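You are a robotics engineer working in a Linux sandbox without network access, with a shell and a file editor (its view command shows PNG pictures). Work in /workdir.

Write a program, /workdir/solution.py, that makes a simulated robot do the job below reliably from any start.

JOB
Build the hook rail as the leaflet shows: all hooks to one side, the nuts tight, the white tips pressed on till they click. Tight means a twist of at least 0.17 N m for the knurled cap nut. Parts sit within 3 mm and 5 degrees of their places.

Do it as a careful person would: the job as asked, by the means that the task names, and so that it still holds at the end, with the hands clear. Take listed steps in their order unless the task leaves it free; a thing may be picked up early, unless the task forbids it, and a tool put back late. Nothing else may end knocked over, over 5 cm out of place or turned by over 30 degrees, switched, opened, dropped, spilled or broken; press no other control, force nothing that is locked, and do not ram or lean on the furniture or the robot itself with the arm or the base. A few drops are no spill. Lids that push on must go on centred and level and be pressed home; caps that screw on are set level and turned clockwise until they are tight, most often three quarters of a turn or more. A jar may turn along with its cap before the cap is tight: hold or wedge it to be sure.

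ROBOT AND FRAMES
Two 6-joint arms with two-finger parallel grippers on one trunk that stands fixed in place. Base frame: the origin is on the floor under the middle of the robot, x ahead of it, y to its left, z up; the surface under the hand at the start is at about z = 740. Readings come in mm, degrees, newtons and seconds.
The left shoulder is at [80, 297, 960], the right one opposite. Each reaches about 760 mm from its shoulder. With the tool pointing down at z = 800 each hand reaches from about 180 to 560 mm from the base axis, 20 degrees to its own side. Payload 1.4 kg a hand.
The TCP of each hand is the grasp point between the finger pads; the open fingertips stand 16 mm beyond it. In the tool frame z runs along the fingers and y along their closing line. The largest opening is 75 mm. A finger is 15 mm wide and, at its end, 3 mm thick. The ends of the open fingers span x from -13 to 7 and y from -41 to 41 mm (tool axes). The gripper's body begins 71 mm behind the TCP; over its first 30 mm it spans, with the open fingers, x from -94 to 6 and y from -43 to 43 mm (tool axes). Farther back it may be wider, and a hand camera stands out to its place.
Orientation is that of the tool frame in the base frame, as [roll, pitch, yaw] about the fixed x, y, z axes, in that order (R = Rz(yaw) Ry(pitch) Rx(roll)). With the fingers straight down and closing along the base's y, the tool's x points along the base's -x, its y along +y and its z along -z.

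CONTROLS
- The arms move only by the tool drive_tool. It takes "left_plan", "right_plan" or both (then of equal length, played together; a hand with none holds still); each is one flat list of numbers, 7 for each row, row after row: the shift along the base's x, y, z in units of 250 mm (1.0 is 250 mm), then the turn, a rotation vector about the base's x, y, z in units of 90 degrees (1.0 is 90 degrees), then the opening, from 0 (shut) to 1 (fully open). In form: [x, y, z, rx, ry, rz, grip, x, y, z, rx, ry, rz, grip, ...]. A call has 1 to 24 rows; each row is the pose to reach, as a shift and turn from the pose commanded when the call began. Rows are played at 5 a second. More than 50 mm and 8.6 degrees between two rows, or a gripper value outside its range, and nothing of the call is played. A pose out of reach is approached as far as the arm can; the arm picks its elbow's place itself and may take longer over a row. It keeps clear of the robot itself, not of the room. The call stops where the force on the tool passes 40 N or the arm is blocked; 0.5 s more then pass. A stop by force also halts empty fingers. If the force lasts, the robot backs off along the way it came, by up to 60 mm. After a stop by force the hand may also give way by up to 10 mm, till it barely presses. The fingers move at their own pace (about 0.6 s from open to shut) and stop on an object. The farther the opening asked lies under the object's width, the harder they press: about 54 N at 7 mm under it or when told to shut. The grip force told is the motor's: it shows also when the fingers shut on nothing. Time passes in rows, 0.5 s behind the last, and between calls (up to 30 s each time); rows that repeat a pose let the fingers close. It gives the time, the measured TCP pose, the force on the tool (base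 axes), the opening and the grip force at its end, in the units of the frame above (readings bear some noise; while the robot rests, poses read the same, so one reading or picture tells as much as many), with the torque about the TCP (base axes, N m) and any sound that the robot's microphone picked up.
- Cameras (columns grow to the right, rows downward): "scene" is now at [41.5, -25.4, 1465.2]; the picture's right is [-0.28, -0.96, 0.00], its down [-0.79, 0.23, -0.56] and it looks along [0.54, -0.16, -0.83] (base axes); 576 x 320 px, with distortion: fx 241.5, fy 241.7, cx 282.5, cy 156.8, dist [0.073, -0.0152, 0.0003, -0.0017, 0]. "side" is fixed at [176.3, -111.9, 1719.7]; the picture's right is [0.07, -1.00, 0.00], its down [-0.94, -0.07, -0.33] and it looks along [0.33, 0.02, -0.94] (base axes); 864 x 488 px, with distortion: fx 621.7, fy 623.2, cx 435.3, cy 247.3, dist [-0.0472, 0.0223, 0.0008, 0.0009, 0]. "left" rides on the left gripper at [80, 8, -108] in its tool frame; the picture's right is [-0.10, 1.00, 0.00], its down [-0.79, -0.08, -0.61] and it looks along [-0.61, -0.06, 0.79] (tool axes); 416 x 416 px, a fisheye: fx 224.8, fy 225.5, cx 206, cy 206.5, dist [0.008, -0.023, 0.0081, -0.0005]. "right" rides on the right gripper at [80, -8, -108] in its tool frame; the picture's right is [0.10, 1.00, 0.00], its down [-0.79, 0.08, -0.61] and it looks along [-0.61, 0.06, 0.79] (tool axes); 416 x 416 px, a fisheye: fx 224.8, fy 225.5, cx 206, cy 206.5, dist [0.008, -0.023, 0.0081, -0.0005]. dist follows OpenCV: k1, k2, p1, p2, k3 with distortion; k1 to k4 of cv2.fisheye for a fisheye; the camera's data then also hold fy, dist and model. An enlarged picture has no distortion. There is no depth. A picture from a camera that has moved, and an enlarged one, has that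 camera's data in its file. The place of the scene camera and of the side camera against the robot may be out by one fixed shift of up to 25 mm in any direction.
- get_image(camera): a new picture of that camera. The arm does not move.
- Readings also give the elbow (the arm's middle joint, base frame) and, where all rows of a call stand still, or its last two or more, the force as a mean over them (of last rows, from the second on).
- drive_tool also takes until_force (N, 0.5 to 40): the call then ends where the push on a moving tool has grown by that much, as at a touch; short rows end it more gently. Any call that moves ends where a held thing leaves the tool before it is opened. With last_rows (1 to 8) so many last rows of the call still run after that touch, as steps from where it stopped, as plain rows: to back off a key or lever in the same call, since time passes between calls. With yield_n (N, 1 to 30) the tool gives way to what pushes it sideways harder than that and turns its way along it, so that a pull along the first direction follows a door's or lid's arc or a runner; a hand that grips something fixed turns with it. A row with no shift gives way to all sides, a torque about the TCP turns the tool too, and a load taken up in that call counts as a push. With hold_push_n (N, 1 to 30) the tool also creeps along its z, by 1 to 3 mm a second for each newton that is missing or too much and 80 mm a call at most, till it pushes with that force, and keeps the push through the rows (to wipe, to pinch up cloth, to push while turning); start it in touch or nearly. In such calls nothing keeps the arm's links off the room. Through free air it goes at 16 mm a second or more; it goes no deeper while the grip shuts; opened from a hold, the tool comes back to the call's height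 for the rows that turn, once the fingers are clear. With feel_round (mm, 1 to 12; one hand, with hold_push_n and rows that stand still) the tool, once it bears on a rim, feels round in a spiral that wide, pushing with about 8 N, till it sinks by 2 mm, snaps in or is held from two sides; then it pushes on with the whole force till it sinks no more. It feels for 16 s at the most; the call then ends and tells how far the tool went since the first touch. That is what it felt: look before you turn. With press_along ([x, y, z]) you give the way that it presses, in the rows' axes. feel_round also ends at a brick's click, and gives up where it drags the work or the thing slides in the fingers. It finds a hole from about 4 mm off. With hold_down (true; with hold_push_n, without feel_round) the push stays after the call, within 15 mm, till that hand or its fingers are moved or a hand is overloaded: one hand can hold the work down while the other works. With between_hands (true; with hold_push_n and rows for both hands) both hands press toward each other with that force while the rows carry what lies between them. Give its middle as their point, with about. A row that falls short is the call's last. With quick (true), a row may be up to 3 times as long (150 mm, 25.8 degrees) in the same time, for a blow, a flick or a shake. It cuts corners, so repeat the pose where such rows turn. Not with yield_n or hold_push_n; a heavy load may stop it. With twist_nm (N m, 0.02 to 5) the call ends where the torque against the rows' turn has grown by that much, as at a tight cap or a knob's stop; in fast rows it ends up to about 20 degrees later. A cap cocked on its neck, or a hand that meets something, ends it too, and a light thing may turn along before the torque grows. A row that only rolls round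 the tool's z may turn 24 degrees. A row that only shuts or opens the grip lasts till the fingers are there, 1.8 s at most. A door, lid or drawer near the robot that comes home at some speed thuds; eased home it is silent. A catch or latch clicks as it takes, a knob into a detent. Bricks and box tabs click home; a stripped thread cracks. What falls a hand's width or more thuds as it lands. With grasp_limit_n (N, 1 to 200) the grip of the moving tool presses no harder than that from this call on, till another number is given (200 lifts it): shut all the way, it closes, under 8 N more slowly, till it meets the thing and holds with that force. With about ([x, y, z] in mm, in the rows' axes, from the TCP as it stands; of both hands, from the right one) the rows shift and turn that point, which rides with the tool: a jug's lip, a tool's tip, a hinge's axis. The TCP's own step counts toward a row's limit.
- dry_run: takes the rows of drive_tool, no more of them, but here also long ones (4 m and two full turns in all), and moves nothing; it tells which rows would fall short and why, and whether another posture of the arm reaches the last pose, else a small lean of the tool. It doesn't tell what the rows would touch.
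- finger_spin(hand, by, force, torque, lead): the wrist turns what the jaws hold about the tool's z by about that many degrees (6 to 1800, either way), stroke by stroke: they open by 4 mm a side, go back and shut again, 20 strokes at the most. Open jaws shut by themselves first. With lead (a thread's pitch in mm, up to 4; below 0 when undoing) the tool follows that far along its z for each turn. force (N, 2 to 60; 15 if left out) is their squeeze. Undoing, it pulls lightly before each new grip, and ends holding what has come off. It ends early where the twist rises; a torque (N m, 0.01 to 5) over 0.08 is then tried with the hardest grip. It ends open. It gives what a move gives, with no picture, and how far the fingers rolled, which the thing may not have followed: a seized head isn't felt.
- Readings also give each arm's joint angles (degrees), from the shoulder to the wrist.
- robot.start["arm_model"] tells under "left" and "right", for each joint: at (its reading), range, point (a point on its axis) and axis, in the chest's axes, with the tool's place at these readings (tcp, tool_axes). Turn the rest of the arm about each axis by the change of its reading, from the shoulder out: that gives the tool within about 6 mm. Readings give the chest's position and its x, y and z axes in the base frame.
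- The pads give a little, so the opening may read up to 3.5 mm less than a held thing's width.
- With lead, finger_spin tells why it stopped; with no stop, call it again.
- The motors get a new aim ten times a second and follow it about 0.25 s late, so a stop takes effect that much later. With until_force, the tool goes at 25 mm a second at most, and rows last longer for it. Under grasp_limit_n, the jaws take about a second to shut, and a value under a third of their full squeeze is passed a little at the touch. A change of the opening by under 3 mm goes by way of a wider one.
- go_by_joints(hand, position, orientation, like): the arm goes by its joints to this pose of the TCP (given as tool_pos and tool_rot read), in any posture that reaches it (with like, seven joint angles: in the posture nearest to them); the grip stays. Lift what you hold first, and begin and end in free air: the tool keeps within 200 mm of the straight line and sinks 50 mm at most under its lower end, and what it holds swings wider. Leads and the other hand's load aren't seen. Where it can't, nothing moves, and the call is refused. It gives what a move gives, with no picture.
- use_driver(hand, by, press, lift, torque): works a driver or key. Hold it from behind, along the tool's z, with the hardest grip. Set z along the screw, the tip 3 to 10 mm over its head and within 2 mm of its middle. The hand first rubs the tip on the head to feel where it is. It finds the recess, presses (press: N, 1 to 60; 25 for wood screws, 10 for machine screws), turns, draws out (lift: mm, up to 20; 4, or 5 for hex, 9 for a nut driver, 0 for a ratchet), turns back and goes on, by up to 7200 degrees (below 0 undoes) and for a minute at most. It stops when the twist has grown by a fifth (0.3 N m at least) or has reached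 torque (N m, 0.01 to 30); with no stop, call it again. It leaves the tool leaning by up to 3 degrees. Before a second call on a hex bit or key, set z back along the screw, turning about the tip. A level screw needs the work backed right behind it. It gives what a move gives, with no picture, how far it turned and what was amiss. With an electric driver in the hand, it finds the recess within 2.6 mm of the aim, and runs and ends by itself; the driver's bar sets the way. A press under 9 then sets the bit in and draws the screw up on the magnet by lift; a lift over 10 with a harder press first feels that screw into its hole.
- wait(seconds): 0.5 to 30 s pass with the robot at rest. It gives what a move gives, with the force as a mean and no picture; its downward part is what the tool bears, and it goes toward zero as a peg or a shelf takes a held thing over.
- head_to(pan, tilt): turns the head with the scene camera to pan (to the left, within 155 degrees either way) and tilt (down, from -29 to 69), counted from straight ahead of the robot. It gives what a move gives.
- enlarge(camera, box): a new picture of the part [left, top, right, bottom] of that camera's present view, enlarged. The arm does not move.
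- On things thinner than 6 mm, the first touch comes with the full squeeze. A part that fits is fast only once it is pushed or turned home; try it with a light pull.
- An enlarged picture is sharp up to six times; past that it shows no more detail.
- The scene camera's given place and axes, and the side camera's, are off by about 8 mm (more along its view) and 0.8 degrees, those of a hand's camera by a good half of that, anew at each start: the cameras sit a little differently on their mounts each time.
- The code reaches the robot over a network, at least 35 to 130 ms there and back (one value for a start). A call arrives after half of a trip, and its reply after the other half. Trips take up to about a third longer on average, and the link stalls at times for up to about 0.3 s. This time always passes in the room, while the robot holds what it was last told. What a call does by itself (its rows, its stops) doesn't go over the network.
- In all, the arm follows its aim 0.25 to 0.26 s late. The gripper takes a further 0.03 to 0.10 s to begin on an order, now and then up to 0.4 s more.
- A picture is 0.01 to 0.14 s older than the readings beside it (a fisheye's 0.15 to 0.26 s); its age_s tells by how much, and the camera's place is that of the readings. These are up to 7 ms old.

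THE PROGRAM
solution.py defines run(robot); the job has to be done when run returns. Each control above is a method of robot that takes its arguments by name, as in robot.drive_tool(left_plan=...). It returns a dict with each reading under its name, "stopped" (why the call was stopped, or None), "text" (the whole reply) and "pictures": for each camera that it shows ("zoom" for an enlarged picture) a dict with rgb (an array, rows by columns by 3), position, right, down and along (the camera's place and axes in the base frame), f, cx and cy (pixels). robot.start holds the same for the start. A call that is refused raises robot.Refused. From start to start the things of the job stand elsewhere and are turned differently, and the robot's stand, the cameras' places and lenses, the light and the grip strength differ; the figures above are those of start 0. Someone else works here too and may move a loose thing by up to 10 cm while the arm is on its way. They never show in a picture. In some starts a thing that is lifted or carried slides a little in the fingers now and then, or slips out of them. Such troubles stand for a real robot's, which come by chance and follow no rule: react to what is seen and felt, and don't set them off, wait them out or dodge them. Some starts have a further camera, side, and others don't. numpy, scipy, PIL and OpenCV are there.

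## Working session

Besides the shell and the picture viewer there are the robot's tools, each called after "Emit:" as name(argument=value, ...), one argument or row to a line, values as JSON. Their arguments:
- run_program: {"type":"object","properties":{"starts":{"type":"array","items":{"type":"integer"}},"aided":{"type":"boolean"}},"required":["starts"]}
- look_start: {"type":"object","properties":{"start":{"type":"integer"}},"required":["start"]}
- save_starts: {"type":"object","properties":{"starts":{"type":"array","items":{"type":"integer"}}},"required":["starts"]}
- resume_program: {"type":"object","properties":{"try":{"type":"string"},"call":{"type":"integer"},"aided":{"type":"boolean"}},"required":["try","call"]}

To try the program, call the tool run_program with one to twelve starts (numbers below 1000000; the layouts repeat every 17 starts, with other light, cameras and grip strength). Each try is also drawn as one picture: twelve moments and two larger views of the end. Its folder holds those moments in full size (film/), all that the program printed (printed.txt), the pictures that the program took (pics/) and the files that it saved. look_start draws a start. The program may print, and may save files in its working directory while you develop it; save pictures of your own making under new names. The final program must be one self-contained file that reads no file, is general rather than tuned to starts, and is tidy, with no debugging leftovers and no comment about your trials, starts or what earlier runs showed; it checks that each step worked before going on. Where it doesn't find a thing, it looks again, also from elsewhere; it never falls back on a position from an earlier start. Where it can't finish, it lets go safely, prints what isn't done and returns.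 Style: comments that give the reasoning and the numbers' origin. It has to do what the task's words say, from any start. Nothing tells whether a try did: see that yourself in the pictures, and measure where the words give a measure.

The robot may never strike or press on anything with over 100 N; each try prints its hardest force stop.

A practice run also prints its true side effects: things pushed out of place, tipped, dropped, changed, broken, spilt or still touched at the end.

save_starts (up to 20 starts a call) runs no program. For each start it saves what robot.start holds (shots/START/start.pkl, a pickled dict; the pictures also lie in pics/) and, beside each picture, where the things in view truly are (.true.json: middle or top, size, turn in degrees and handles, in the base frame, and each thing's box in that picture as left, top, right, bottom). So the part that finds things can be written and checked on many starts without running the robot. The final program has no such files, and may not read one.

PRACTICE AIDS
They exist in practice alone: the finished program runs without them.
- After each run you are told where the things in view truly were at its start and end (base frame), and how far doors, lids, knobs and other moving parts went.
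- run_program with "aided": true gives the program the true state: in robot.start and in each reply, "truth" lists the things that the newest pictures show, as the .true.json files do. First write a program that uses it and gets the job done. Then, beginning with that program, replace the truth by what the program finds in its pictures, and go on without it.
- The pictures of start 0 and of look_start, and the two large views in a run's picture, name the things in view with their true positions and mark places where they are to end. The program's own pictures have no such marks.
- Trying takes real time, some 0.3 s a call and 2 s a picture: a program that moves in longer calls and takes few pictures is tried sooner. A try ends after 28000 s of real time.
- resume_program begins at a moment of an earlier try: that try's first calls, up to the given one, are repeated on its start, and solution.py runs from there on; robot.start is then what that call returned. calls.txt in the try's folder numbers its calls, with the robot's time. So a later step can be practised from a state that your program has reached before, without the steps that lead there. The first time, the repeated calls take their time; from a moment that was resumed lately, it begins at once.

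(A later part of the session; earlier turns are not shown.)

Emit:
run_program(
  starts=[120,121,122,123,124,125,126,127,128,129,130,131],
)

```text
start 120: the program ran to its end; ended at 1382 s after 781 calls; force stops 0; side effects: none; picture: runs/033_start120/film.png
truly, at the start (base frame, mm): wall plate middle [407.0, -201.0, 768.0], turned -89.0 degrees; face bar middle [483.0, -127.0, 757.0], turned -89.0 degrees; rail spacer middle [433.0, 20.0, 748.0], turned -17.0 degrees; rail hook middle [242.0, -442.0, 760.0], turned 63.0 degrees; rail spacer middle [548.0, -53.0, 748.0], turned -172.0 degrees; rail hook middle [492.0, -555.0, 760.0], turned -179.0 degrees; rail spacer middle [303.0, 52.0, 748.0], turned -90.0 degrees; rail hook middle [408.0, -443.0, 760.0], turned 168.0 degrees; rail spacer middle [470.0, 80.0, 748.0], turned 111.0 degrees; rail hook middle [239.0, -350.0, 760.0], turned -34.0 degrees; knurled cap nut middle [241.0, -71.0, 751.0], turned 38.0 degrees; hook tip middle [295.0, -113.0, 748.0], turned -74.0 degrees; knurled cap nut middle [600.0, 71.0, 751.0], turned -148.0 degrees; hook tip middle [190.0, -32.0, 748.0], turned -166.0 degrees; knurled cap nut middle [380.0, 220.0, 751.0], turned 11.0 degrees; hook tip middle [221.0, -525.0, 748.0], turned -110.0 degrees
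truly, at the end (base frame, mm): wall plate middle [409.0, -198.0, 768.0], turned -89.0 degrees; face bar middle [409.0, -199.0, 767.0], turned -89.0 degrees; rail spacer middle [409.0, -156.0, 756.0], turned -4.0 degrees; rail hook middle [392.0, -156.0, 786.0], turned -89.0 degrees; rail spacer middle [411.0, -240.0, 756.0], turned 169.0 degrees; rail hook middle [395.0, -326.0, 786.0], turned -89.0 degrees; rail spacer middle [407.0, -70.0, 756.0], turned -135.0 degrees; rail hook middle [394.0, -241.0, 786.0], turned -89.0 degrees; rail spacer middle [411.0, -326.0, 756.0], turned 59.0 degrees; rail hook middle [391.0, -71.0, 786.0], turned -88.0 degrees; knurled cap nut middle [408.0, -156.0, 793.0], turned -25.0 degrees; hook tip middle [364.0, -242.0, 805.0], turned -143.0 degrees; knurled cap nut middle [412.0, -326.0, 793.0], turned 155.0 degrees; hook tip middle [365.0, -327.0, 805.0], turned 115.0 degrees; knurled cap nut middle [410.0, -241.0, 793.0], turned -120.0 degrees; hook tip middle [362.0, -157.0, 805.0], turned 12.0 degrees

start 121: the program ran to its end; ended at 1613 s after 664 calls; force stops 0; side effects: none; picture: runs/033_start121/film.png
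truly, at the start (base frame, mm): wall plate middle [489.0, -133.0, 768.0], turned -85.0 degrees; face bar middle [580.0, -100.0, 757.0], turned -90.0 degrees; rail spacer middle [453.0, 232.0, 748.0], turned -14.0 degrees; rail hook middle [308.0, -235.0, 760.0], turned 92.0 degrees; rail spacer middle [415.0, 129.0, 748.0], turned -157.0 degrees; rail hook middle [604.0, -423.0, 760.0], turned -107.0 degrees; rail spacer middle [435.0, 181.0, 748.0], turned -90.0 degrees; rail hook middle [482.0, -371.0, 760.0], turned -39.0 degrees; rail spacer middle [634.0, 271.0, 748.0], turned 0.0 degrees; rail hook middle [344.0, -447.0, 760.0], turned -62.0 degrees; knurled cap nut middle [670.0, 86.0, 751.0], turned -3.0 degrees; hook tip middle [416.0, -113.0, 748.0], turned -19.0 degrees; knurled cap nut middle [390.0, -19.0, 751.0], turned 114.0 degrees; hook tip middle [281.0, -275.0, 748.0], turned 13.0 degrees; knurled cap nut middle [364.0, -179.0, 751.0], turned 126.0 degrees; hook tip middle [383.0, -75.0, 748.0], turned 69.0 degrees
truly, at the end (base frame, mm): wall plate middle [489.0, -133.0, 768.0], turned -85.0 degrees; face bar middle [580.0, -100.0, 757.0], turned -90.0 degrees; rail spacer middle [305.0, -379.0, 748.0], turned 4.0 degrees; rail hook middle [308.0, -235.0, 760.0], turned 92.0 degrees; rail spacer middle [477.0, -6.0, 756.0], turned -164.0 degrees; rail hook middle [604.0, -423.0, 760.0], turned -107.0 degrees; rail spacer middle [484.0, -90.0, 756.0], turned -116.0 degrees; rail hook middle [482.0, -371.0, 760.0], turned -39.0 degrees; rail spacer middle [493.0, -175.0, 756.0], turned -76.0 degrees; rail hook middle [344.0, -447.0, 760.0], turned -62.0 degrees; knurled cap nut middle [670.0, 86.0, 751.0], turned -3.0 degrees; hook tip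 middle [416.0, -113.0, 748.0], turned -19.0 degrees; knurled cap nut middle [306.0, -381.0, 767.0], turned 110.0 degrees; hook tip middle [281.0, -275.0, 748.0], turned 13.0 degrees; knurled cap nut middle [364.0, -179.0, 751.0], turned 126.0 degrees; hook tip middle [383.0, -75.0, 748.0], turned 69.0 degrees

start 122: the program ran to its end; ended at 2456 s after 1114 calls; force stops 0; side effects: none; picture: runs/033_start122/film.png
truly, at the start (base frame, mm): wall plate middle [430.0, -150.0, 768.0], turned -90.0 degrees; face bar middle [521.0, -100.0, 757.0], turned -89.0 degrees; rail spacer middle [334.0, -41.0, 748.0], turned -64.0 degrees; rail hook middle [279.0, -348.0, 760.0], turned 92.0 degrees; rail spacer middle [376.0, 166.0, 748.0], turned -37.0 degrees; rail hook middle [594.0, -368.0, 760.0], turned 31.0 degrees; rail spacer middle [340.0, 121.0, 748.0], turned 76.0 degrees; rail hook middle [373.0, -564.0, 760.0], turned 117.0 degrees; rail spacer middle [589.0, 28.0, 748.0], turned 107.0 degrees; rail hook middle [557.0, -483.0, 760.0], turned -108.0 degrees; knurled cap nut middle [301.0, 61.0, 751.0], turned -91.0 degrees; hook tip middle [298.0, 118.0, 748.0], turned -134.0 degrees; knurled cap nut middle [548.0, 133.0, 751.0], turned 55.0 degrees; hook tip middle [230.0, -2.0, 748.0], turned 136.0 degrees; knurled cap nut middle [653.0, 90.0, 751.0], turned -38.0 degrees; hook tip middle [331.0, -103.0, 748.0], turned 135.0 degrees
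truly, at the end (base frame, mm): wall plate middle [430.0, -150.0, 768.0], turned -90.0 degrees; face bar middle [431.0, -149.0, 767.0], turned -90.0 degrees; rail spacer middle [431.0, -22.0, 756.0], turned -69.0 degrees; rail hook middle [279.0, -348.0, 760.0], turned 92.0 degrees; rail spacer middle [431.0, -193.0, 756.0], turned -88.0 degrees; rail hook middle [594.0, -368.0, 760.0], turned 31.0 degrees; rail spacer middle [431.0, -108.0, 756.0], turned 115.0 degrees; rail hook middle [402.0, -584.0, 760.0], turned 117.0 degrees; rail spacer middle [431.0, -277.0, 756.0], turned 160.0 degrees; rail hook middle [615.0, -426.0, 760.0], turned -142.0 degrees; knurled cap nut middle [301.0, 61.0, 751.0], turned -91.0 degrees; hook tip middle [298.0, 118.0, 748.0], turned -134.0 degrees; knurled cap nut middle [548.0, 133.0, 751.0], turned 55.0 degrees; hook tip middle [230.0, -2.0, 748.0], turned 136.0 degrees; knurled cap nut middle [653.0, 90.0, 751.0], turned -38.0 degrees; hook tip middle [331.0, -103.0, 748.0], turned 135.0 degrees

start 123: the program ran to its end; ended at 1683 s after 941 calls; force stops 2, the hardest at 49 N; side effects: none; picture: runs/033_start123/film.png
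truly, at the start (base frame, mm): wall plate middle [448.0, -292.0, 768.0], turned -90.0 degrees; face bar middle [530.0, -145.0, 757.0], turned -94.0 degrees; rail spacer middle [254.0, -267.0, 748.0], turned 160.0 degrees; rail hook middle [602.0, -367.0, 760.0], turned -179.0 degrees; rail spacer middle [344.0, -136.0, 748.0], turned 138.0 degrees; rail hook middle [331.0, -268.0, 760.0], turned -139.0 degrees; rail spacer middle [393.0, -44.0, 748.0], turned -138.0 degrees; rail hook middle [354.0, -541.0, 760.0], turned 20.0 degrees; rail spacer middle [350.0, -30.0, 748.0], turned 106.0 degrees; rail hook middle [334.0, -333.0, 760.0], turned 90.0 degrees; knurled cap nut middle [496.0, 86.0, 751.0], turned 95.0 degrees; hook tip middle [601.0, -51.0, 748.0], turned -91.0 degrees; knurled cap nut middle [454.0, 28.0, 751.0], turned 10.0 degrees; hook tip middle [375.0, -203.0, 748.0], turned 30.0 degrees; knurled cap nut middle [522.0, 135.0, 751.0], turned 103.0 degrees; hook tip middle [405.0, 87.0, 748.0], turned 27.0 degrees
truly, at the end (base frame, mm): wall plate middle [455.0, -292.0, 768.0], turned -91.0 degrees; face bar middle [455.0, -293.0, 767.0], turned -91.0 degrees; rail spacer middle [458.0, -165.0, 756.0], turned 118.0 degrees; rail hook middle [438.0, -334.0, 786.0], turned -91.0 degrees; rail spacer middle [456.0, -249.0, 756.0], turned 123.0 degrees; rail hook middle [442.0, -163.0, 786.0], turned -93.0 degrees; rail spacer middle [453.0, -420.0, 756.0], turned -176.0 degrees; rail hook middle [440.0, -250.0, 786.0], turned -90.0 degrees; rail spacer middle [455.0, -335.0, 756.0], turned 46.0 degrees; rail hook middle [436.0, -420.0, 786.0], turned -91.0 degrees; knurled cap nut middle [454.0, -335.0, 793.0], turned 40.0 degrees; hook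 tip middle [406.0, -419.0, 805.0], turned -142.0 degrees; knurled cap nut middle [456.0, -250.0, 793.0], turned -32.0 degrees; hook tip middle [410.0, -250.0, 805.0], turned 88.0 degrees; knurled cap nut middle [452.0, -420.0, 793.0], turned 46.0 degrees; hook tip middle [408.0, -334.0, 805.0], turned -32.0 degrees

start 124: the program ran to its end; ended at 1564 s after 866 calls; force stops 0; side effects: none; picture: runs/033_start124/film.png
truly, at the start (base frame, mm): wall plate middle [468.0, -179.0, 768.0], turned -91.0 degrees; face bar middle [577.0, -179.0, 757.0], turned -98.0 degrees; rail spacer middle [393.0, -75.0, 748.0], turned 10.0 degrees; rail hook middle [684.0, -532.0, 760.0], turned 35.0 degrees; rail spacer middle [355.0, 79.0, 748.0], turned -61.0 degrees; rail hook middle [423.0, -537.0, 760.0], turned 84.0 degrees; rail spacer middle [287.0, 39.0, 748.0], turned -44.0 degrees; rail hook middle [350.0, -251.0, 760.0], turned 101.0 degrees; rail spacer middle [468.0, 73.0, 748.0], turned 94.0 degrees; rail hook middle [471.0, -461.0, 760.0], turned 92.0 degrees; knurled cap nut middle [291.0, 174.0, 751.0], turned -41.0 degrees; hook tip middle [571.0, 49.0, 748.0], turned -149.0 degrees; knurled cap nut middle [346.0, -13.0, 751.0], turned 38.0 degrees; hook tip middle [378.0, -398.0, 748.0], turned 31.0 degrees; knurled cap nut middle [302.0, -87.0, 751.0], turned 150.0 degrees; hook tip middle [633.0, 111.0, 748.0], turned 141.0 degrees
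truly, at the end (base frame, mm): wall plate middle [469.0, -176.0, 768.0], turned -92.0 degrees; face bar middle [469.0, -175.0, 767.0], turned -92.0 degrees; rail spacer middle [473.0, -48.0, 756.0], turned -63.0 degrees; rail hook middle [449.0, -303.0, 786.0], turned -91.0 degrees; rail spacer middle [469.0, -218.0, 756.0], turned -33.0 degrees; rail hook middle [454.0, -133.0, 786.0], turned -91.0 degrees; rail spacer middle [471.0, -133.0, 756.0], turned -88.0 degrees; rail hook middle [457.0, -48.0, 786.0], turned -92.0 degrees; rail spacer middle [465.0, -304.0, 756.0], turned 53.0 degrees; rail hook middle [451.0, -218.0, 786.0], turned -92.0 degrees; knurled cap nut middle [470.0, -133.0, 793.0], turned 154.0 degrees; hook tip middle [421.0, -217.0, 805.0], turned -150.0 degrees; knurled cap nut middle [466.0, -303.0, 793.0], turned -97.0 degrees; hook tip middle [427.0, -47.0, 805.0], turned 87.0 degrees; knurled cap nut middle [473.0, -48.0, 793.0], turned 54.0 degrees; hook tip middle [419.0, -302.0, 804.0], turned 72.0 degrees

start 125: the program ran to its end; ended at 1295 s after 753 calls; force stops 0; side effects: none; picture: runs/033_start125/film.png
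truly, at the start (base frame, mm): wall plate middle [378.0, -151.0, 768.0], turned -86.0 degrees; face bar middle [479.0, -123.0, 757.0], turned -89.0 degrees; rail spacer middle [343.0, 198.0, 748.0], turned -132.0 degrees; rail hook middle [435.0, -437.0, 760.0], turned -25.0 degrees; rail spacer middle [236.0, -114.0, 748.0], turned 135.0 degrees; rail hook middle [266.0, -366.0, 760.0], turned -94.0 degrees; rail spacer middle [459.0, 133.0, 748.0], turned -31.0 degrees; rail hook middle [541.0, -300.0, 760.0], turned -19.0 degrees; rail spacer middle [548.0, -124.0, 748.0], turned -79.0 degrees; rail hook middle [265.0, -496.0, 760.0], turned 70.0 degrees; knurled cap nut middle [240.0, -64.0, 751.0], turned -73.0 degrees; hook tip middle [257.0, -408.0, 748.0], turned 27.0 degrees; knurled cap nut middle [284.0, -183.0, 751.0], turned -150.0 degrees; hook tip middle [219.0, 9.0, 748.0], turned 129.0 degrees; knurled cap nut middle [344.0, 75.0, 751.0], turned -67.0 degrees; hook tip middle [403.0, 102.0, 748.0], turned 90.0 degrees
truly, at the end (base frame, mm): wall plate middle [379.0, -150.0, 768.0], turned -87.0 degrees; face bar middle [379.0, -151.0, 767.0], turned -87.0 degrees; rail spacer middle [381.0, -193.0, 756.0], turned 180.0 degrees; rail hook middle [361.0, -110.0, 786.0], turned -85.0 degrees; rail spacer middle [373.0, -24.0, 756.0], turned 109.0 degrees; rail hook middle [356.0, -25.0, 786.0], turned -86.0 degrees; rail spacer middle [386.0, -278.0, 756.0], turned -78.0 degrees; rail hook middle [365.0, -195.0, 786.0], turned -85.0 degrees; rail spacer middle [377.0, -108.0, 756.0], turned -66.0 degrees; rail hook middle [370.0, -280.0, 786.0], turned -86.0 degrees; knurled cap nut middle [377.0, -108.0, 793.0], turned 128.0 degrees; hook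 tip middle [326.0, -27.0, 805.0], turned 130.0 degrees; knurled cap nut middle [372.0, -23.0, 793.0], turned 63.0 degrees; hook tip middle [331.0, -113.0, 805.0], turned 72.0 degrees; knurled cap nut middle [382.0, -193.0, 793.0], turned -47.0 degrees; hook tip middle [340.0, -282.0, 804.0], turned 44.0 degrees

start 126: the program ran to its end; ended at 977 s after 554 calls; force stops 0; side effects: none; picture: runs/033_start126/film.png
truly, at the start (base frame, mm): wall plate middle [439.0, -187.0, 768.0], turned -91.0 degrees; face bar middle [552.0, -134.0, 757.0], turned -98.0 degrees; rail spacer middle [285.0, 80.0, 748.0], turned -88.0 degrees; rail hook middle [315.0, -360.0, 760.0], turned -102.0 degrees; rail spacer middle [410.0, 49.0, 748.0], turned 75.0 degrees; rail hook middle [602.0, -395.0, 760.0], turned -178.0 degrees; rail spacer middle [324.0, -95.0, 748.0], turned 61.0 degrees; rail hook middle [538.0, -461.0, 760.0], turned 177.0 degrees; rail spacer middle [453.0, 137.0, 748.0], turned 60.0 degrees; rail hook middle [428.0, -456.0, 760.0], turned 26.0 degrees; knurled cap nut middle [504.0, 138.0, 751.0], turned 61.0 degrees; hook tip middle [376.0, 200.0, 748.0], turned -30.0 degrees; knurled cap nut middle [417.0, 194.0, 751.0], turned -112.0 degrees; hook tip middle [282.0, -179.0, 748.0], turned -48.0 degrees; knurled cap nut middle [337.0, -174.0, 751.0], turned 161.0 degrees; hook tip middle [310.0, -265.0, 748.0], turned 158.0 degrees
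truly, at the end (base frame, mm): wall plate middle [439.0, -187.0, 768.0], turned -91.0 degrees; face bar middle [439.0, -187.0, 767.0], turned -90.0 degrees; rail spacer middle [440.0, -144.0, 756.0], turned -136.0 degrees; rail hook middle [314.0, -373.0, 760.0], turned -129.0 degrees; rail spacer middle [439.0, -230.0, 756.0], turned 120.0 degrees; rail hook middle [602.0, -395.0, 760.0], turned -178.0 degrees; rail spacer middle [441.0, -60.0, 756.0], turned 54.0 degrees; rail hook middle [538.0, -461.0, 760.0], turned 177.0 degrees; rail spacer middle [438.0, -315.0, 756.0], turned 26.0 degrees; rail hook middle [428.0, -456.0, 760.0], turned 26.0 degrees; knurled cap nut middle [504.0, 138.0, 751.0], turned 61.0 degrees; hook tip middle [376.0, 200.0, 748.0], turned -30.0 degrees; knurled cap nut middle [417.0, 194.0, 751.0], turned -112.0 degrees; hook tip middle [282.0, -179.0, 748.0], turned -48.0 degrees; knurled cap nut middle [337.0, -174.0, 751.0], turned 161.0 degrees; hook tip middle [310.0, -265.0, 748.0], turned 158.0 degrees

start 127: the program ran to its end; ended at 1675 s after 932 calls; force stops 0; side effects: none; picture: runs/033_start127/film.png
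truly, at the start (base frame, mm): wall plate middle [431.0, -71.0, 768.0], turned -86.0 degrees; face bar middle [544.0, -72.0, 757.0], turned -91.0 degrees; rail spacer middle [227.0, 171.0, 748.0], turned -32.0 degrees; rail hook middle [369.0, -444.0, 760.0], turned -74.0 degrees; rail spacer middle [478.0, 195.0, 748.0], turned -173.0 degrees; rail hook middle [432.0, -314.0, 760.0], turned 101.0 degrees; rail spacer middle [585.0, 149.0, 748.0], turned -16.0 degrees; rail hook middle [317.0, -210.0, 760.0], turned 114.0 degrees; rail spacer middle [605.0, 88.0, 748.0], turned 62.0 degrees; rail hook middle [573.0, -360.0, 760.0], turned 78.0 degrees; knurled cap nut middle [565.0, 308.0, 751.0], turned 154.0 degrees; hook tip middle [275.0, 132.0, 748.0], turned 88.0 degrees; knurled cap nut middle [497.0, 315.0, 751.0], turned -175.0 degrees; hook tip middle [374.0, 196.0, 748.0], turned -175.0 degrees; knurled cap nut middle [286.0, -129.0, 751.0], turned 156.0 degrees; hook tip middle [373.0, -361.0, 748.0], turned -90.0 degrees
truly, at the end (base frame, mm): wall plate middle [433.0, -69.0, 768.0], turned -86.0 degrees; face bar middle [433.0, -70.0, 767.0], turned -86.0 degrees; rail spacer middle [424.0, 58.0, 756.0], turned -76.0 degrees; rail hook middle [414.0, -28.0, 786.0], turned -86.0 degrees; rail spacer middle [430.0, -27.0, 756.0], turned -159.0 degrees; rail hook middle [420.0, -113.0, 786.0], turned -86.0 degrees; rail spacer middle [442.0, -197.0, 756.0], turned -85.0 degrees; rail hook middle [408.0, 58.0, 786.0], turned -88.0 degrees; rail spacer middle [436.0, -111.0, 756.0], turned 5.0 degrees; rail hook middle [425.0, -197.0, 786.0], turned -86.0 degrees; knurled cap nut middle [442.0, -196.0, 793.0], turned 52.0 degrees; hook tip middle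 [389.0, -115.0, 805.0], turned 52.0 degrees; knurled cap nut middle [436.0, -111.0, 793.0], turned -11.0 degrees; hook tip middle [395.0, -199.0, 805.0], turned 139.0 degrees; knurled cap nut middle [424.0, 58.0, 793.0], turned 135.0 degrees; hook tip middle [378.0, 57.0, 805.0], turned 46.0 degrees

start 128: the program ran to its end; ended at 1490 s after 859 calls; force stops 0; side effects: none; picture: runs/033_start128/film.png
truly, at the start (base frame, mm): wall plate middle [494.0, -154.0, 768.0], turned -89.0 degrees; face bar middle [571.0, -105.0, 757.0], turned -88.0 degrees; rail spacer middle [293.0, 35.0, 748.0], turned -97.0 degrees; rail hook middle [513.0, -502.0, 760.0], turned -101.0 degrees; rail spacer middle [573.0, 152.0, 748.0], turned 113.0 degrees; rail hook middle [498.0, -374.0, 760.0], turned 70.0 degrees; rail spacer middle [299.0, -83.0, 748.0], turned 121.0 degrees; rail hook middle [331.0, -321.0, 760.0], turned 56.0 degrees; rail spacer middle [419.0, 8.0, 748.0], turned 178.0 degrees; rail hook middle [389.0, -497.0, 760.0], turned 4.0 degrees; knurled cap nut middle [324.0, -187.0, 751.0], turned -59.0 degrees; hook tip middle [351.0, -259.0, 748.0], turned -166.0 degrees; knurled cap nut middle [501.0, 99.0, 751.0], turned 32.0 degrees; hook tip middle [382.0, -22.0, 748.0], turned -129.0 degrees; knurled cap nut middle [406.0, 98.0, 751.0], turned 14.0 degrees; hook tip middle [393.0, -158.0, 748.0], turned 34.0 degrees
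truly, at the end (base frame, mm): wall plate middle [494.0, -152.0, 768.0], turned -89.0 degrees; face bar middle [494.0, -153.0, 767.0], turned -89.0 degrees; rail spacer middle [493.0, -110.0, 756.0], turned 153.0 degrees; rail hook middle [477.0, -110.0, 786.0], turned -89.0 degrees; rail spacer middle [496.0, -280.0, 756.0], turned 41.0 degrees; rail hook middle [480.0, -280.0, 786.0], turned -89.0 degrees; rail spacer middle [491.0, -25.0, 756.0], turned 111.0 degrees; rail hook middle [478.0, -195.0, 786.0], turned -88.0 degrees; rail spacer middle [495.0, -194.0, 756.0], turned -143.0 degrees; rail hook middle [476.0, -26.0, 786.0], turned -88.0 degrees; knurled cap nut middle [492.0, -24.0, 793.0], turned -92.0 degrees; hook tip middle [446.0, -111.0, 805.0], turned -146.0 degrees; knurled cap nut middle [495.0, -194.0, 793.0], turned -132.0 degrees; hook tip middle [449.0, -280.0, 805.0], turned 170.0 degrees; knurled cap nut middle [493.0, -109.0, 793.0], turned -32.0 degrees; hook tip middle [448.0, -196.0, 805.0], turned -46.0 degrees

start 129: the program ran to its end; ended at 1401 s after 771 calls; force stops 0; side effects: none; picture: runs/033_start129/film.png
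truly, at the start (base frame, mm): wall plate middle [387.0, -180.0, 768.0], turned -92.0 degrees; face bar middle [475.0, -157.0, 757.0], turned -92.0 degrees; rail spacer middle [299.0, -156.0, 748.0], turned -25.0 degrees; rail hook middle [305.0, -296.0, 760.0], turned 18.0 degrees; rail spacer middle [451.0, 57.0, 748.0], turned 91.0 degrees; rail hook middle [400.0, -445.0, 760.0], turned -155.0 degrees; rail spacer middle [261.0, -77.0, 748.0], turned -14.0 degrees; rail hook middle [474.0, -405.0, 760.0], turned 30.0 degrees; rail spacer middle [361.0, 175.0, 748.0], turned -159.0 degrees; rail hook middle [289.0, -514.0, 760.0], turned -7.0 degrees; knurled cap nut middle [520.0, 220.0, 751.0], turned 173.0 degrees; hook tip middle [175.0, -245.0, 748.0], turned 93.0 degrees; knurled cap nut middle [258.0, 46.0, 751.0], turned 4.0 degrees; hook tip middle [314.0, -104.0, 748.0], turned 53.0 degrees; knurled cap nut middle [256.0, -3.0, 751.0], turned 135.0 degrees; hook tip middle [330.0, 121.0, 748.0], turned -171.0 degrees
truly, at the end (base frame, mm): wall plate middle [391.0, -178.0, 768.0], turned -92.0 degrees; face bar middle [390.0, -178.0, 767.0], turned -92.0 degrees; rail spacer middle [396.0, -51.0, 756.0], turned -18.0 degrees; rail hook middle [380.0, -51.0, 786.0], turned -92.0 degrees; rail spacer middle [388.0, -221.0, 756.0], turned 69.0 degrees; rail hook middle [372.0, -221.0, 786.0], turned -92.0 degrees; rail spacer middle [392.0, -135.0, 756.0], turned -40.0 degrees; rail hook middle [368.0, -305.0, 786.0], turned -92.0 degrees; rail spacer middle [385.0, -306.0, 756.0], turned 139.0 degrees; rail hook middle [376.0, -136.0, 786.0], turned -91.0 degrees; knurled cap nut middle [385.0, -306.0, 793.0], turned -61.0 degrees; hook tip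 middle [350.0, -50.0, 805.0], turned 79.0 degrees; knurled cap nut middle [392.0, -136.0, 793.0], turned -41.0 degrees; hook tip middle [346.0, -136.0, 805.0], turned -30.0 degrees; knurled cap nut middle [396.0, -51.0, 793.0], turned 99.0 degrees; hook tip middle [338.0, -304.0, 804.0], turned -154.0 degrees

start 130: the program ran to its end; ended at 1390 s after 803 calls; force stops 0; side effects: none; picture: runs/033_start130/film.png
truly, at the start (base frame, mm): wall plate middle [478.0, -206.0, 768.0], turned -85.0 degrees; face bar middle [596.0, -344.0, 757.0], turned -86.0 degrees; rail spacer middle [502.0, 39.0, 748.0], turned 81.0 degrees; rail hook middle [337.0, -361.0, 760.0], turned -131.0 degrees; rail spacer middle [335.0, 18.0, 748.0], turned 99.0 degrees; rail hook middle [415.0, -573.0, 760.0], turned -147.0 degrees; rail spacer middle [598.0, -78.0, 748.0], turned -176.0 degrees; rail hook middle [683.0, -593.0, 760.0], turned -154.0 degrees; rail spacer middle [591.0, -8.0, 748.0], turned 179.0 degrees; rail hook middle [346.0, -449.0, 760.0], turned 89.0 degrees; knurled cap nut middle [347.0, -215.0, 751.0], turned 135.0 degrees; hook tip middle [402.0, -116.0, 748.0], turned -57.0 degrees; knurled cap nut middle [333.0, -72.0, 751.0], turned -157.0 degrees; hook tip middle [284.0, -212.0, 748.0], turned 96.0 degrees; knurled cap nut middle [363.0, 137.0, 751.0], turned 88.0 degrees; hook tip middle [501.0, -425.0, 748.0], turned 177.0 degrees
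truly, at the end (base frame, mm): wall plate middle [481.0, -203.0, 768.0], turned -84.0 degrees; face bar middle [480.0, -202.0, 767.0], turned -84.0 degrees; rail spacer middle [476.0, -162.0, 756.0], turned 57.0 degrees; rail hook middle [452.0, -79.0, 786.0], turned -83.0 degrees; rail spacer middle [468.0, -77.0, 756.0], turned 6.0 degrees; rail hook middle [460.0, -163.0, 786.0], turned -84.0 degrees; rail spacer middle [485.0, -246.0, 756.0], turned 168.0 degrees; rail hook middle [478.0, -332.0, 786.0], turned -84.0 degrees; rail spacer middle [494.0, -330.0, 756.0], turned 136.0 degrees; rail hook middle [469.0, -248.0, 786.0], turned -84.0 degrees; knurled cap nut middle [468.0, -76.0, 793.0], turned 57.0 degrees; hook tip middle [430.0, -166.0, 805.0], turned -100.0 degrees; knurled cap nut middle [476.0, -161.0, 793.0], turned 167.0 degrees; hook tip middle [422.0, -82.0, 805.0], turned 101.0 degrees; knurled cap nut middle [485.0, -246.0, 793.0], turned 21.0 degrees; hook tip middle [439.0, -251.0, 804.0], turned 123.0 degrees

start 131: the program ran to its end; ended at 3116 s after 1436 calls; force stops 0; side effects: none; picture: runs/033_start131/film.png
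truly, at the start (base frame, mm): wall plate middle [477.0, -232.0, 768.0], turned -88.0 degrees; face bar middle [580.0, -183.0, 757.0], turned -91.0 degrees; rail spacer middle [570.0, 116.0, 748.0], turned -16.0 degrees; rail hook middle [369.0, -228.0, 760.0], turned -163.0 degrees; rail spacer middle [553.0, 193.0, 748.0], turned 47.0 degrees; rail hook middle [302.0, -335.0, 760.0], turned -40.0 degrees; rail spacer middle [528.0, 96.0, 748.0], turned 37.0 degrees; rail hook middle [380.0, -452.0, 760.0], turned -59.0 degrees; rail spacer middle [468.0, -16.0, 748.0], turned 162.0 degrees; rail hook middle [609.0, -447.0, 760.0], turned 78.0 degrees; knurled cap nut middle [492.0, 41.0, 751.0], turned 79.0 degrees; hook tip middle [299.0, 93.0, 748.0], turned 127.0 degrees; knurled cap nut middle [287.0, 8.0, 751.0], turned -147.0 degrees; hook tip middle [384.0, -316.0, 748.0], turned 12.0 degrees; knurled cap nut middle [465.0, 179.0, 751.0], turned -151.0 degrees; hook tip middle [372.0, -108.0, 748.0], turned 91.0 degrees
truly, at the end (base frame, mm): wall plate middle [479.0, -229.0, 768.0], turned -88.0 degrees; face bar middle [479.0, -230.0, 767.0], turned -88.0 degrees; rail spacer middle [484.0, -357.0, 756.0], turned -91.0 degrees; rail hook middle [462.0, -188.0, 786.0], turned -88.0 degrees; rail hook middle [459.0, -103.0, 786.0], turned -88.0 degrees; rail spacer middle [481.0, -272.0, 756.0], turned 1.0 degrees; rail hook middle [465.0, -273.0, 786.0], turned -88.0 degrees; rail spacer middle [474.0, -102.0, 756.0], turned 75.0 degrees; rail hook middle [468.0, -358.0, 786.0], turned -88.0 degrees; knurled cap nut middle [477.0, -187.0, 793.0], turned 37.0 degrees; hook tip middle [434.0, -274.0, 805.0], turned 0.0 degrees; knurled cap nut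 middle [474.0, -102.0, 793.0], turned 58.0 degrees; hook tip middle [428.0, -103.0, 805.0], turned 6.0 degrees; knurled cap nut middle [484.0, -357.0, 793.0], turned -16.0 degrees; hook tip middle [432.0, -189.0, 805.0], turned 43.0 degrees; knurled cap nut middle [481.0, -272.0, 793.0], turned 163.0 degrees
```

```bash
cd /workdir; grep "SETBACK\|STOP\|Not done\|built\|FAILED" runs/033_start*/log.txt | cut -c10-200
```

```text
start120/log.txt:The hook rail is built.
start121/log.txt:SETBACK no hand can get at a lying spacer 406.20
start121/log.txt:SETBACK no hand can get at a lying spacer 464.90
start121/log.txt:SETBACK a lying spacer is not where it was 614.30
start121/log.txt:SETBACK no spacer is to be found 1111.00
start121/log.txt:SETBACK no spacer is to be found 1588.80
start121/log.txt:Not done, because no spacer is to be found. The rail still lacks: 1 x spacer, 1 x bar, 4 x hook, 4 x nut, 4 x tip.
start122/log.txt:SETBACK a spacer is not where it was 248.50
start122/log.txt:SETBACK a spacer is not where it was 334.20
start122/log.txt:SETBACK a spacer is not where it was 472.30
start122/log.txt:SETBACK the fingers missed a lying spacer 536.80
start122/log.txt:SETBACK a lying spacer is not where it was 765.80
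start122/log.txt:SETBACK the fingers missed a lying spacer 857.10
start122/log.txt:SETBACK the fingers missed a lying spacer 1284.50
start122/log.txt:SETBACK a spacer is not where it was 1346.80
start122/log.txt:SETBACK the fingers missed a lying spacer 1425.00
start122/log.txt:SETBACK the fingers missed a hook 2028.00
start122/log.txt:SETBACK the fingers missed a hook 2089.40
start122/log.txt:SETBACK the fingers missed a hook 2150.20
start122/log.txt:SETBACK the fingers missed a hook 2211.10
start122/log.txt:SETBACK the fingers missed a hook 2269.20
start122/log.txt:SETBACK the fingers missed a hook 2329.70
start122/log.txt:SETBACK the fingers missed a hook 2389.90
start122/log.txt:SETBACK the fingers missed a hook 2449.80
start122/log.txt:Not done, because the fingers missed a hook. The rail still lacks: 4 x hook, 4 x nut, 4 x tip.
start123/log.txt:SETBACK a spacer is not where it was 284.70
start123/log.txt:SETBACK a hook does not lie in the hand as it should 494.50
start123/log.txt:SETBACK a hook does not lie in the hand as it should 682.20
start123/log.txt:STOP right stopped in row 1 (right hand): the force on the tool passed its limit at 45 N (the readings are from after the stop); the commanded pose is now the measured one [ 
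start123/log.txt:SETBACK a hook does not lie in the hand as it should 804.90
start123/log.txt:STOP right stopped in row 1 (right hand): the force on the tool passed its limit at 49 N (the readings are from after the stop); the commanded pose is now the measured one [ 
start123/log.txt:The hook rail is built.
start124/log.txt:SETBACK a nut is not where it was 760.80
start124/log.txt:The hook rail is built.
start125/log.txt:The hook rail is built.
start126/log.txt:SETBACK a spacer is not where it was 180.50
start126/log.txt:SETBACK a hook met nothing where its place was seen 433.00
start126/log.txt:SETBACK a hook met nothing where its place was seen 511.20
start126/log.txt:SETBACK a hook met nothing where its place was seen 588.10
start126/log.txt:SETBACK a hook met nothing where its place was seen 666.50
start126/log.txt:SETBACK a hook met nothing where its place was seen 746.10
start126/log.txt:SETBACK a hook does not lie in the hand as it should 814.60
start126/log.txt:SETBACK a hook met nothing where its place was seen 888.30
start126/log.txt:SETBACK a hook met nothing where its place was seen 962.70
start126/log.txt:Not done, because a hook met nothing where its place was seen. The rail still lacks: 4 x hook, 4 x nut, 4 x tip.
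start127/log.txt:SETBACK a tip is not where it was 1503.00
start127/log.txt:The hook rail is built.
start128/log.txt:SETBACK a hook is not where it was 480.60
start128/log.txt:SETBACK a hook does not lie in the hand as it should 572.80
start128/log.txt:The hook rail is built.
start129/log.txt:The hook rail is built.
start130/log.txt:The hook rail is built.
start131/log.txt:SETBACK a spacer is not where it was 213.20
start131/log.txt:SETBACK the fingers missed a lying spacer 1197.20
start131/log.txt:SETBACK no spacer is to be found 1797.70
start131/log.txt:SETBACK a nut is not where it was 2595.30
start131/log.txt:The hook rail is built.
```

```bash
cd /workdir && grep -v "settle\|route\|^     " runs/033_start121/log.txt | sed -n '/STATE cal/,$p' | cut -c1-260 | head -90
```

```text
STATE cal 99.70 call 106 {'drive_tool': [57, 120.20000000000002], 'head_to': [1, 1.5], 'get_image': [3, 4.4], 'enlarge': [45, 58.6]}
== fetch spacer 20 0.00 0.00 spacer right 2.50 [425.4 116.9 740. ] [486.  -18.4 747.1] 34.95 99.70
look spacer [1.3 2.3 0.9] 0.00 0.80
look spacer [-2.3 -2.6 -0.4] 0.00 0.86
shut 17.60 [2.1 2.9 3.7] [ 0.6  0.3 -0.2]
held 17.60 [ 0.4 -0.1 -2.4] [ 0.5 -1.2 -0.2] 0.90
held 17.60 [ 0.1 -0.  -0.1] [-0.1  0.1 -0. ] 0.94
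pin [ 1.6  1.2 -0.3] 0.76
touch -0.17 [-0.2  0.   1.2]
peck 0 0 depth 47.19 [-0.1 -0.6] [1.6 1.6 1.4]
== fetch spacer 30 0.00 0.00 spacer right 2.50 [445.2 169.8 740. ] [ 494.2 -102.2  747.1] 24.57 204.20
look spacer [2.3 1.3 1.6] 0.00 0.80
look spacer [-2.6 -0.8  2.2] 0.00 0.86
shut 18.50 [ 0.6 -0.1  1. ] [-0.6 -0.9  0.6]
held 18.50 [ 0.2  0.1 -0.1] [-0.4 -0.7  0.3] 0.94
held 18.50 [-0.5  0.1  0.6] [-0.2 -0.1  0.1] 0.97
pin [-1.  -1.4 -0.4] 0.76
touch -0.01 [-0.6 -0.3  1. ]
peck 0 0 depth 47.19 [0.5 0.8] [-1.8  0.   1. ]
== relay spacer 0 0.00 0.00 spacer left 2.50 [463.9 221.  740. ] [320. -60. 740.] -55.29 164.90
look spacer [-9.5  1.3 -1. ] 0.00 0.80
look spacer [ 1.2 -1.3 -0.1] 0.00 0.78
shut 18.70 [-0.2  0.1  1.2] [ 1.   0.6 -0.1]
held 18.70 [-1.2  0.1  0.9] [-0.6  1.6 -0. ] 0.95
held 18.70 [ 0.   0.  -0.1] [ 0.1 -0.  -0. ] 0.94
set down True [ 0.4  0.7 23.5]
== examine spacer [320.4 -59.3 740. ] right 294.40
  found 1 lying spacer [320.2 -52.7 740.4] -92.59
  found 1 lying spacer [319.6 -53.3 739. ] -94.81
  found 1 lying spacer [319.7 -49.1 739.7] 84.49
== relay spacer 25 0.00 0.00 spacer left 2.50 [647.3 260.2 740. ] [ 320. -120.  740.] -55.29 280.50
look spacer [-8.8  2.  -0.9] 0.00 0.77
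look spacer [-0.4 -0.6 -1.1] 0.00 0.81
shut 18.70 [ 0.1 -0.4  0. ] [-1.1 -0.  -0.2]
held 18.70 [ 0.6  0.2 -0.6] [-0.8  0.2  0.3] 0.96
held 18.70 [ 0.1 -0.  -0.1] [ 0.2  0.  -0.1] 0.95
set down True [-1.   1.   3.1]
== fetch spacer 0 0.00 0.00 spacer right 2.50 [ 319. -119.  740.] [ 500.4 -188.1  747.1] 14.71 330.90
look spacer [-1.2  2.6 -0.4] 0.00 0.80
look spacer [-0.2 -0.7  0. ] 0.00 0.82
shut 18.70 [-1.5 -0.8  1. ] [-0.3 -0.6 -1.2]
held 18.70 [ 0.7  0.1 -0. ] [-0.5  0.3 -0. ] 0.95
held 18.70 [-0.1  0.   0.2] [ 0.1  0.1 -0. ] 0.95
pin [ 0.5 -0.   0.1] 0.66
touch 1.85 [-2.4 -1.  -0.2]
peck 0 0 depth 47.94 [-0.7 -0.4] [-0.1  0.1  0.8]
SETBACK no hand can get at a lying spacer 406.20
follow [-0.2  1.6  0.9] 0.22 0.64
gone nut [399.8 -32.  740. ]
survey 444.90 bar 590 -112, hook 628 -442, hook 500 -372, hook 365 -452, hook 300 -248, lying spacer 320 -53, lying spacer 320 -49, nut 682 74, nut 372 -192, nut 303 19, tip 425 -126, tip 391 -88, tip 307 -197, tip 289 -288, doubtful lying spacer 320 -53, nut 
== examine lying spacer [320.3 -50.5 740. ] right 464.90
  found 1 lying spacer [320.3 -48.6 740.2] 85.60
  found 1 lying spacer [320.7 -48.5 739.8] 86.66
  found 1 lying spacer [320.6 -48.  739.5] 91.00
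SETBACK no hand can get at a lying spacer 464.90
follow [-0.2 -1.1  0.9] 0.25 0.64
survey 503.50 bar 590 -115, hook 628 -442, hook 500 -372, hook 365 -452, hook 300 -248, lying spacer 320 -49, lying spacer 320 -49, lying spacer 321 -49, lying spacer 321 -48, nut 682 74, nut 372 -192, nut 303 19, tip 425 -126, tip 391 -88, tip 307 -197, tip 2
== examine lying spacer [319.8 -51.  740. ] right 523.90
  found 1 lying spacer [321.9 -50.1 739.9] 88.49
  found 1 lying spacer [318.4 -51.3 741.3] -174.72
  found 1 lying spacer [320.3 -53.1 740.7] -93.24
== relay lying spacer 35 180 0.00 lying spacer right 1.30 [320.3 -53.1 740.7] [ 300.  -400.   749.7] -155.22 523.90
look lying spacer [ 0.9  0.2 -0. ] -0.25 0.44
look lying spacer [ 1.2 -1.   0.1] 5.63 0.36
shut 17.80 [-1.4 -2.6  5.1] [-0.9  0.5 -0.4]
held 17.80 [-1.2  0.2 -0.6] [-0.1  0.1  0.2] 0.43
held 17.80 [ 3.  -1.3  2.1] [-2.1 -1.2  0.1] 0.34
set down True [-1.7  0.8  3.9]
== examine lying spacer [ 307.3 -395.   740. ] right 589.50
  found 1 lying nut [ 315.3 -393.8  741.4] -155.24
  found 0 [] [] []
== relay lying spacer 0 180 0.00 lying spacer right 2.50 [318.4 -51.3 741.3] [ 320. -120.  740.] -95.22 589.50
look lying spacer [10. 12.  0.] -9.99 0.00
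SETBACK a lying spacer is not where it was 614.30
follow [-0.2  1.6  0.9] 0.23 0.64
gone lying spacer [318.4 -51.3 741.3]
survey 624.00 bar 590 -112, hook 628 -442, hook 500 -372, hook 365 -452, hook 300 -248, lying nut 315 -394, nut 682 74, nut 372 -192, nut 303 19, tip 425 -126, tip 391 -88, tip 307 -197, tip 289 -288, doubtful  [ 497.2 -145.7  739.1]
follow [-0.1  0.2  0.9] 0.24 0.64
survey 624.00 bar 590 -113, hook 628 -442, hook 500 -372, hook 365 -452, hook 300 -248, lying nut 315 -394, nut 682 74, nut 372 -192, nut 303 19, tip 425 -126, tip 391 -88, tip 307 -197, tip 289 -288, doubtful  [ 497.2 -145.7  739.1]
== sweep [ 210. -300.  740.] right []
== sweep [210. -80. 740.] right []
== sweep [210. 140. 740.] left []
== sweep [210. 360. 740.] left [('spacer', array([288., 199., 740.]))]
== examine spacer [287.7 199.4 740. ] left 657.00
  found 0 [] [] []
== sweep [ 210. -520.  740.] right []
== sweep [ 210. -740.  740.] right []
== sweep [ 420. -740.  740.] right []
== sweep [ 420. -520.  740.] right []
== sweep [ 420. -300.  740.] right [('spacer', array([ 252., -280.,  740.]))]
```

```bash
cd /workdir && grep -v "settle\|route\|^     " runs/033_start126/log.txt | sed -n '/STATE bar/,$p' | cut -c1-200 | head -50; grep "^cal\|^fingers" runs/033_start126/log.txt | cut -c1-250
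```

```text
STATE bar 402.90 call 257 {'drive_tool': [156, 473.2999999999998], 'head_to': [2, 2.3], 'get_image': [4, 5.5], 'enlarge': [95, 146.89999999999998]}
== fetch hook 0 180 0.00 hook right 2.50 [ 340.6 -370.   740. ] [455.6 -68.  771.6] 178.29 402.90
look hook [-0.4 -2.9 -0. ] -2.00 0.54
look hook [1.6 2.9 0.5] -0.16 0.44
shut 18.70 [-0.7  0.2  1.3] [-0.7  0.1 -1.1]
held 18.70 [ 0.6 -1.7  0.8] [ 0.  -1.2  3.5] 0.40
held 18.70 [ 0.  -0.1  0.1] [ 0.1 -0.5  1.4] 0.48
pin [-5.2  2.3  0.7] 0.78
SETBACK a hook met nothing where its place was seen 433.00
follow [-0.2  0.2 -5.6] 0.12 0.79
survey 448.20 hook 614 -420, hook 548 -485, hook 431 -449, nut 512 132, nut 425 187, nut 408 102, nut 346 -180, tip 384 194, tip 319 -272, tip 305 -143, tip 290 -185, doubtful hook 340 -371, [ 449.7 -
== examine hook [ 325.4 -367.7  740. ] right 463.80
  found 1 hook [ 339.  -375.   739.7] 166.88
  found 0 [] [] []
== fetch hook 0 180 0.00 hook right 2.50 [ 339.  -375.   739.7] [450.9 -66.2 771.6] 179.46 463.80
look hook [1.5 0.  0.1] -0.39 0.50
look hook [1.3 2.9 0.1] 0.51 0.39
shut 18.70 [-2.3  0.5  1.8] [-0.2 -0.4 -0.2]
held 18.70 [-0.4 -1.3  0.6] [-1.   1.3  3. ] 0.38
held 18.70 [0.1 0.  0.1] [-1.1  0.1  0.3] 0.48
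pin [0.2 1.2 0.8] 0.78
SETBACK a hook met nothing where its place was seen 511.20
follow [-0.2 -0.7 -5.6] 0.16 0.79
survey 526.40 hook 614 -420, hook 548 -485, hook 431 -449, nut 512 132, nut 425 187, nut 408 102, nut 346 -180, tip 384 194, tip 319 -272, tip 305 -143, tip 290 -185, doubtful hook 340 -374, [ 449.8 -
== examine hook [ 325.6 -370.2  740. ] right 542.60
  found 1 hook [ 341.3 -376.6  740. ] 164.63
  found 0 [] [] []
== fetch hook 0 180 0.00 hook right 2.50 [ 341.3 -376.6  740. ] [451.1 -65.2 771.6] 179.42 542.60
look hook [-0.9 -0.6  0.2] 0.14 0.52
look hook [ 0.4  2.8 -0. ] -1.22 0.43
shut 18.70 [0.8 0.1 3.1] [-0.3  0.1 -0.5]
held 18.70 [ 0.2 -1.4  1.1] [-1.3  1.2  1.7] 0.42
held 18.70 [0.  0.1 0.2] [-0.5  0.1  0.2] 0.46
pin [-0.1 -0.2  0.7] 0.78
SETBACK a hook met nothing where its place was seen 588.10
follow [ 0.5 -0.6 -5.6] 0.13 0.79
survey 603.30 hook 614 -420, hook 548 -485, hook 431 -449, nut 512 132, nut 425 187, nut 408 102, nut 346 -180, tip 384 194, tip 319 -272, tip 305 -143, tip 290 -185, doubtful hook 340 -376, [ 449.7 -
== examine hook [ 325.2 -371.9  740. ] right 619.60
  found 1 hook [ 340.3 -378.5  741.5] 161.43
  found 0 [] [] []
== fetch hook 0 180 0.00 hook right 2.50 [ 340.3 -378.5  741.5] [450.9 -65.4 771.6] 179.45 619.60
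look hook [-2.2 -0.3  0.2] 0.47 0.52
look hook [1.1 1.6 0.3] 0.15 0.43
shut 18.70 [-0.6 -0.2  2.9] [ 0.2  0.1 -0.6]
held 18.70 [ 0.4 -1.6  1.3] [ 0.2 -0.2  2.7] 0.37
held 18.70 [ 0.2 -0.3  0.2] [ 0.3 -1.2  1.8] 0.48
pin [-0.5  0.1  0.8] 0.80
SETBACK a hook met nothing where its place was seen 666.50
follow [-0.9 -0.4 -5.6] 0.05 0.77
survey 681.70 hook 614 -420, hook 548 -485, hook 431 -449, nut 512 132, nut 425 187, nut 408 102, nut 346 -180, tip 384 194, tip 319 -272, tip 305 -143, tip 290 -185, doubtful hook 338 -378, [ 449.5 -
fingers right [8.6 0.2 3.8] 0.24
fingers right [8.9 0.2 4.6] [ 0.1  0.1 -0.1] 0.21
fingers right [13.5  3.5 -0.4] 0.15
fingers right [13.7  3.5  2.5] [ 0.   0.  -0.1] 0.15
fingers right [8.9 0.3 3.3] 0.28
fingers right [8.6 0.5 4.5] [ 0.1  0.1 -0.3] 0.22
fingers right [11.9  5.8 -2. ] 0.32
fingers right [12.4  6.  -1. ] [-0.1  0.1  0.1] 0.34
cal right [1.4 0.7 2.9 4.2 2.6 2.5 0.8 2.1 3.  4.7 3.1 3.9 1.5 0.4 1.5 2.1 0.8 1.8 1.6 3.6]
cal [ 0.1  1.  -1.3  2.3 -3.6 -5.5 17.3  2.6  2.3 -1.8 -1.7 -1.8  0.3  0.5 -0.2] [ 447.6 -193.3  745.6] [1.5 0.8 3.5 3.9 2.7 2.8 0.6 1.9 2.5 4.3 3.1 3.3 1.4 0.6 2.2 2.6 0.6 2.2 1.4 4.5]
fingers left [1.1 0.7 3. ] 0.47
fingers left [1.4 0.4 3.5] [ 0.1 -0.  -0.4] 0.56
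cal left [0.3 0.4 1.  0.4 1.  0.5 0.4 0.1 0.8 0.8 1.8 1.2 0.8]
cal [-0.7 -0.3 -1.2  1.8  1.2  0.2 12.8 -2.9 -4.7  0.7 -0.7  0.7  0.5 -0.5 -0. ] [ 447.6 -193.3  745.6] [0.3 0.3 0.9 1.6 2.2 1.2 0.8 1.2 0.9 1.5 1.6 0.9 1.6]
```

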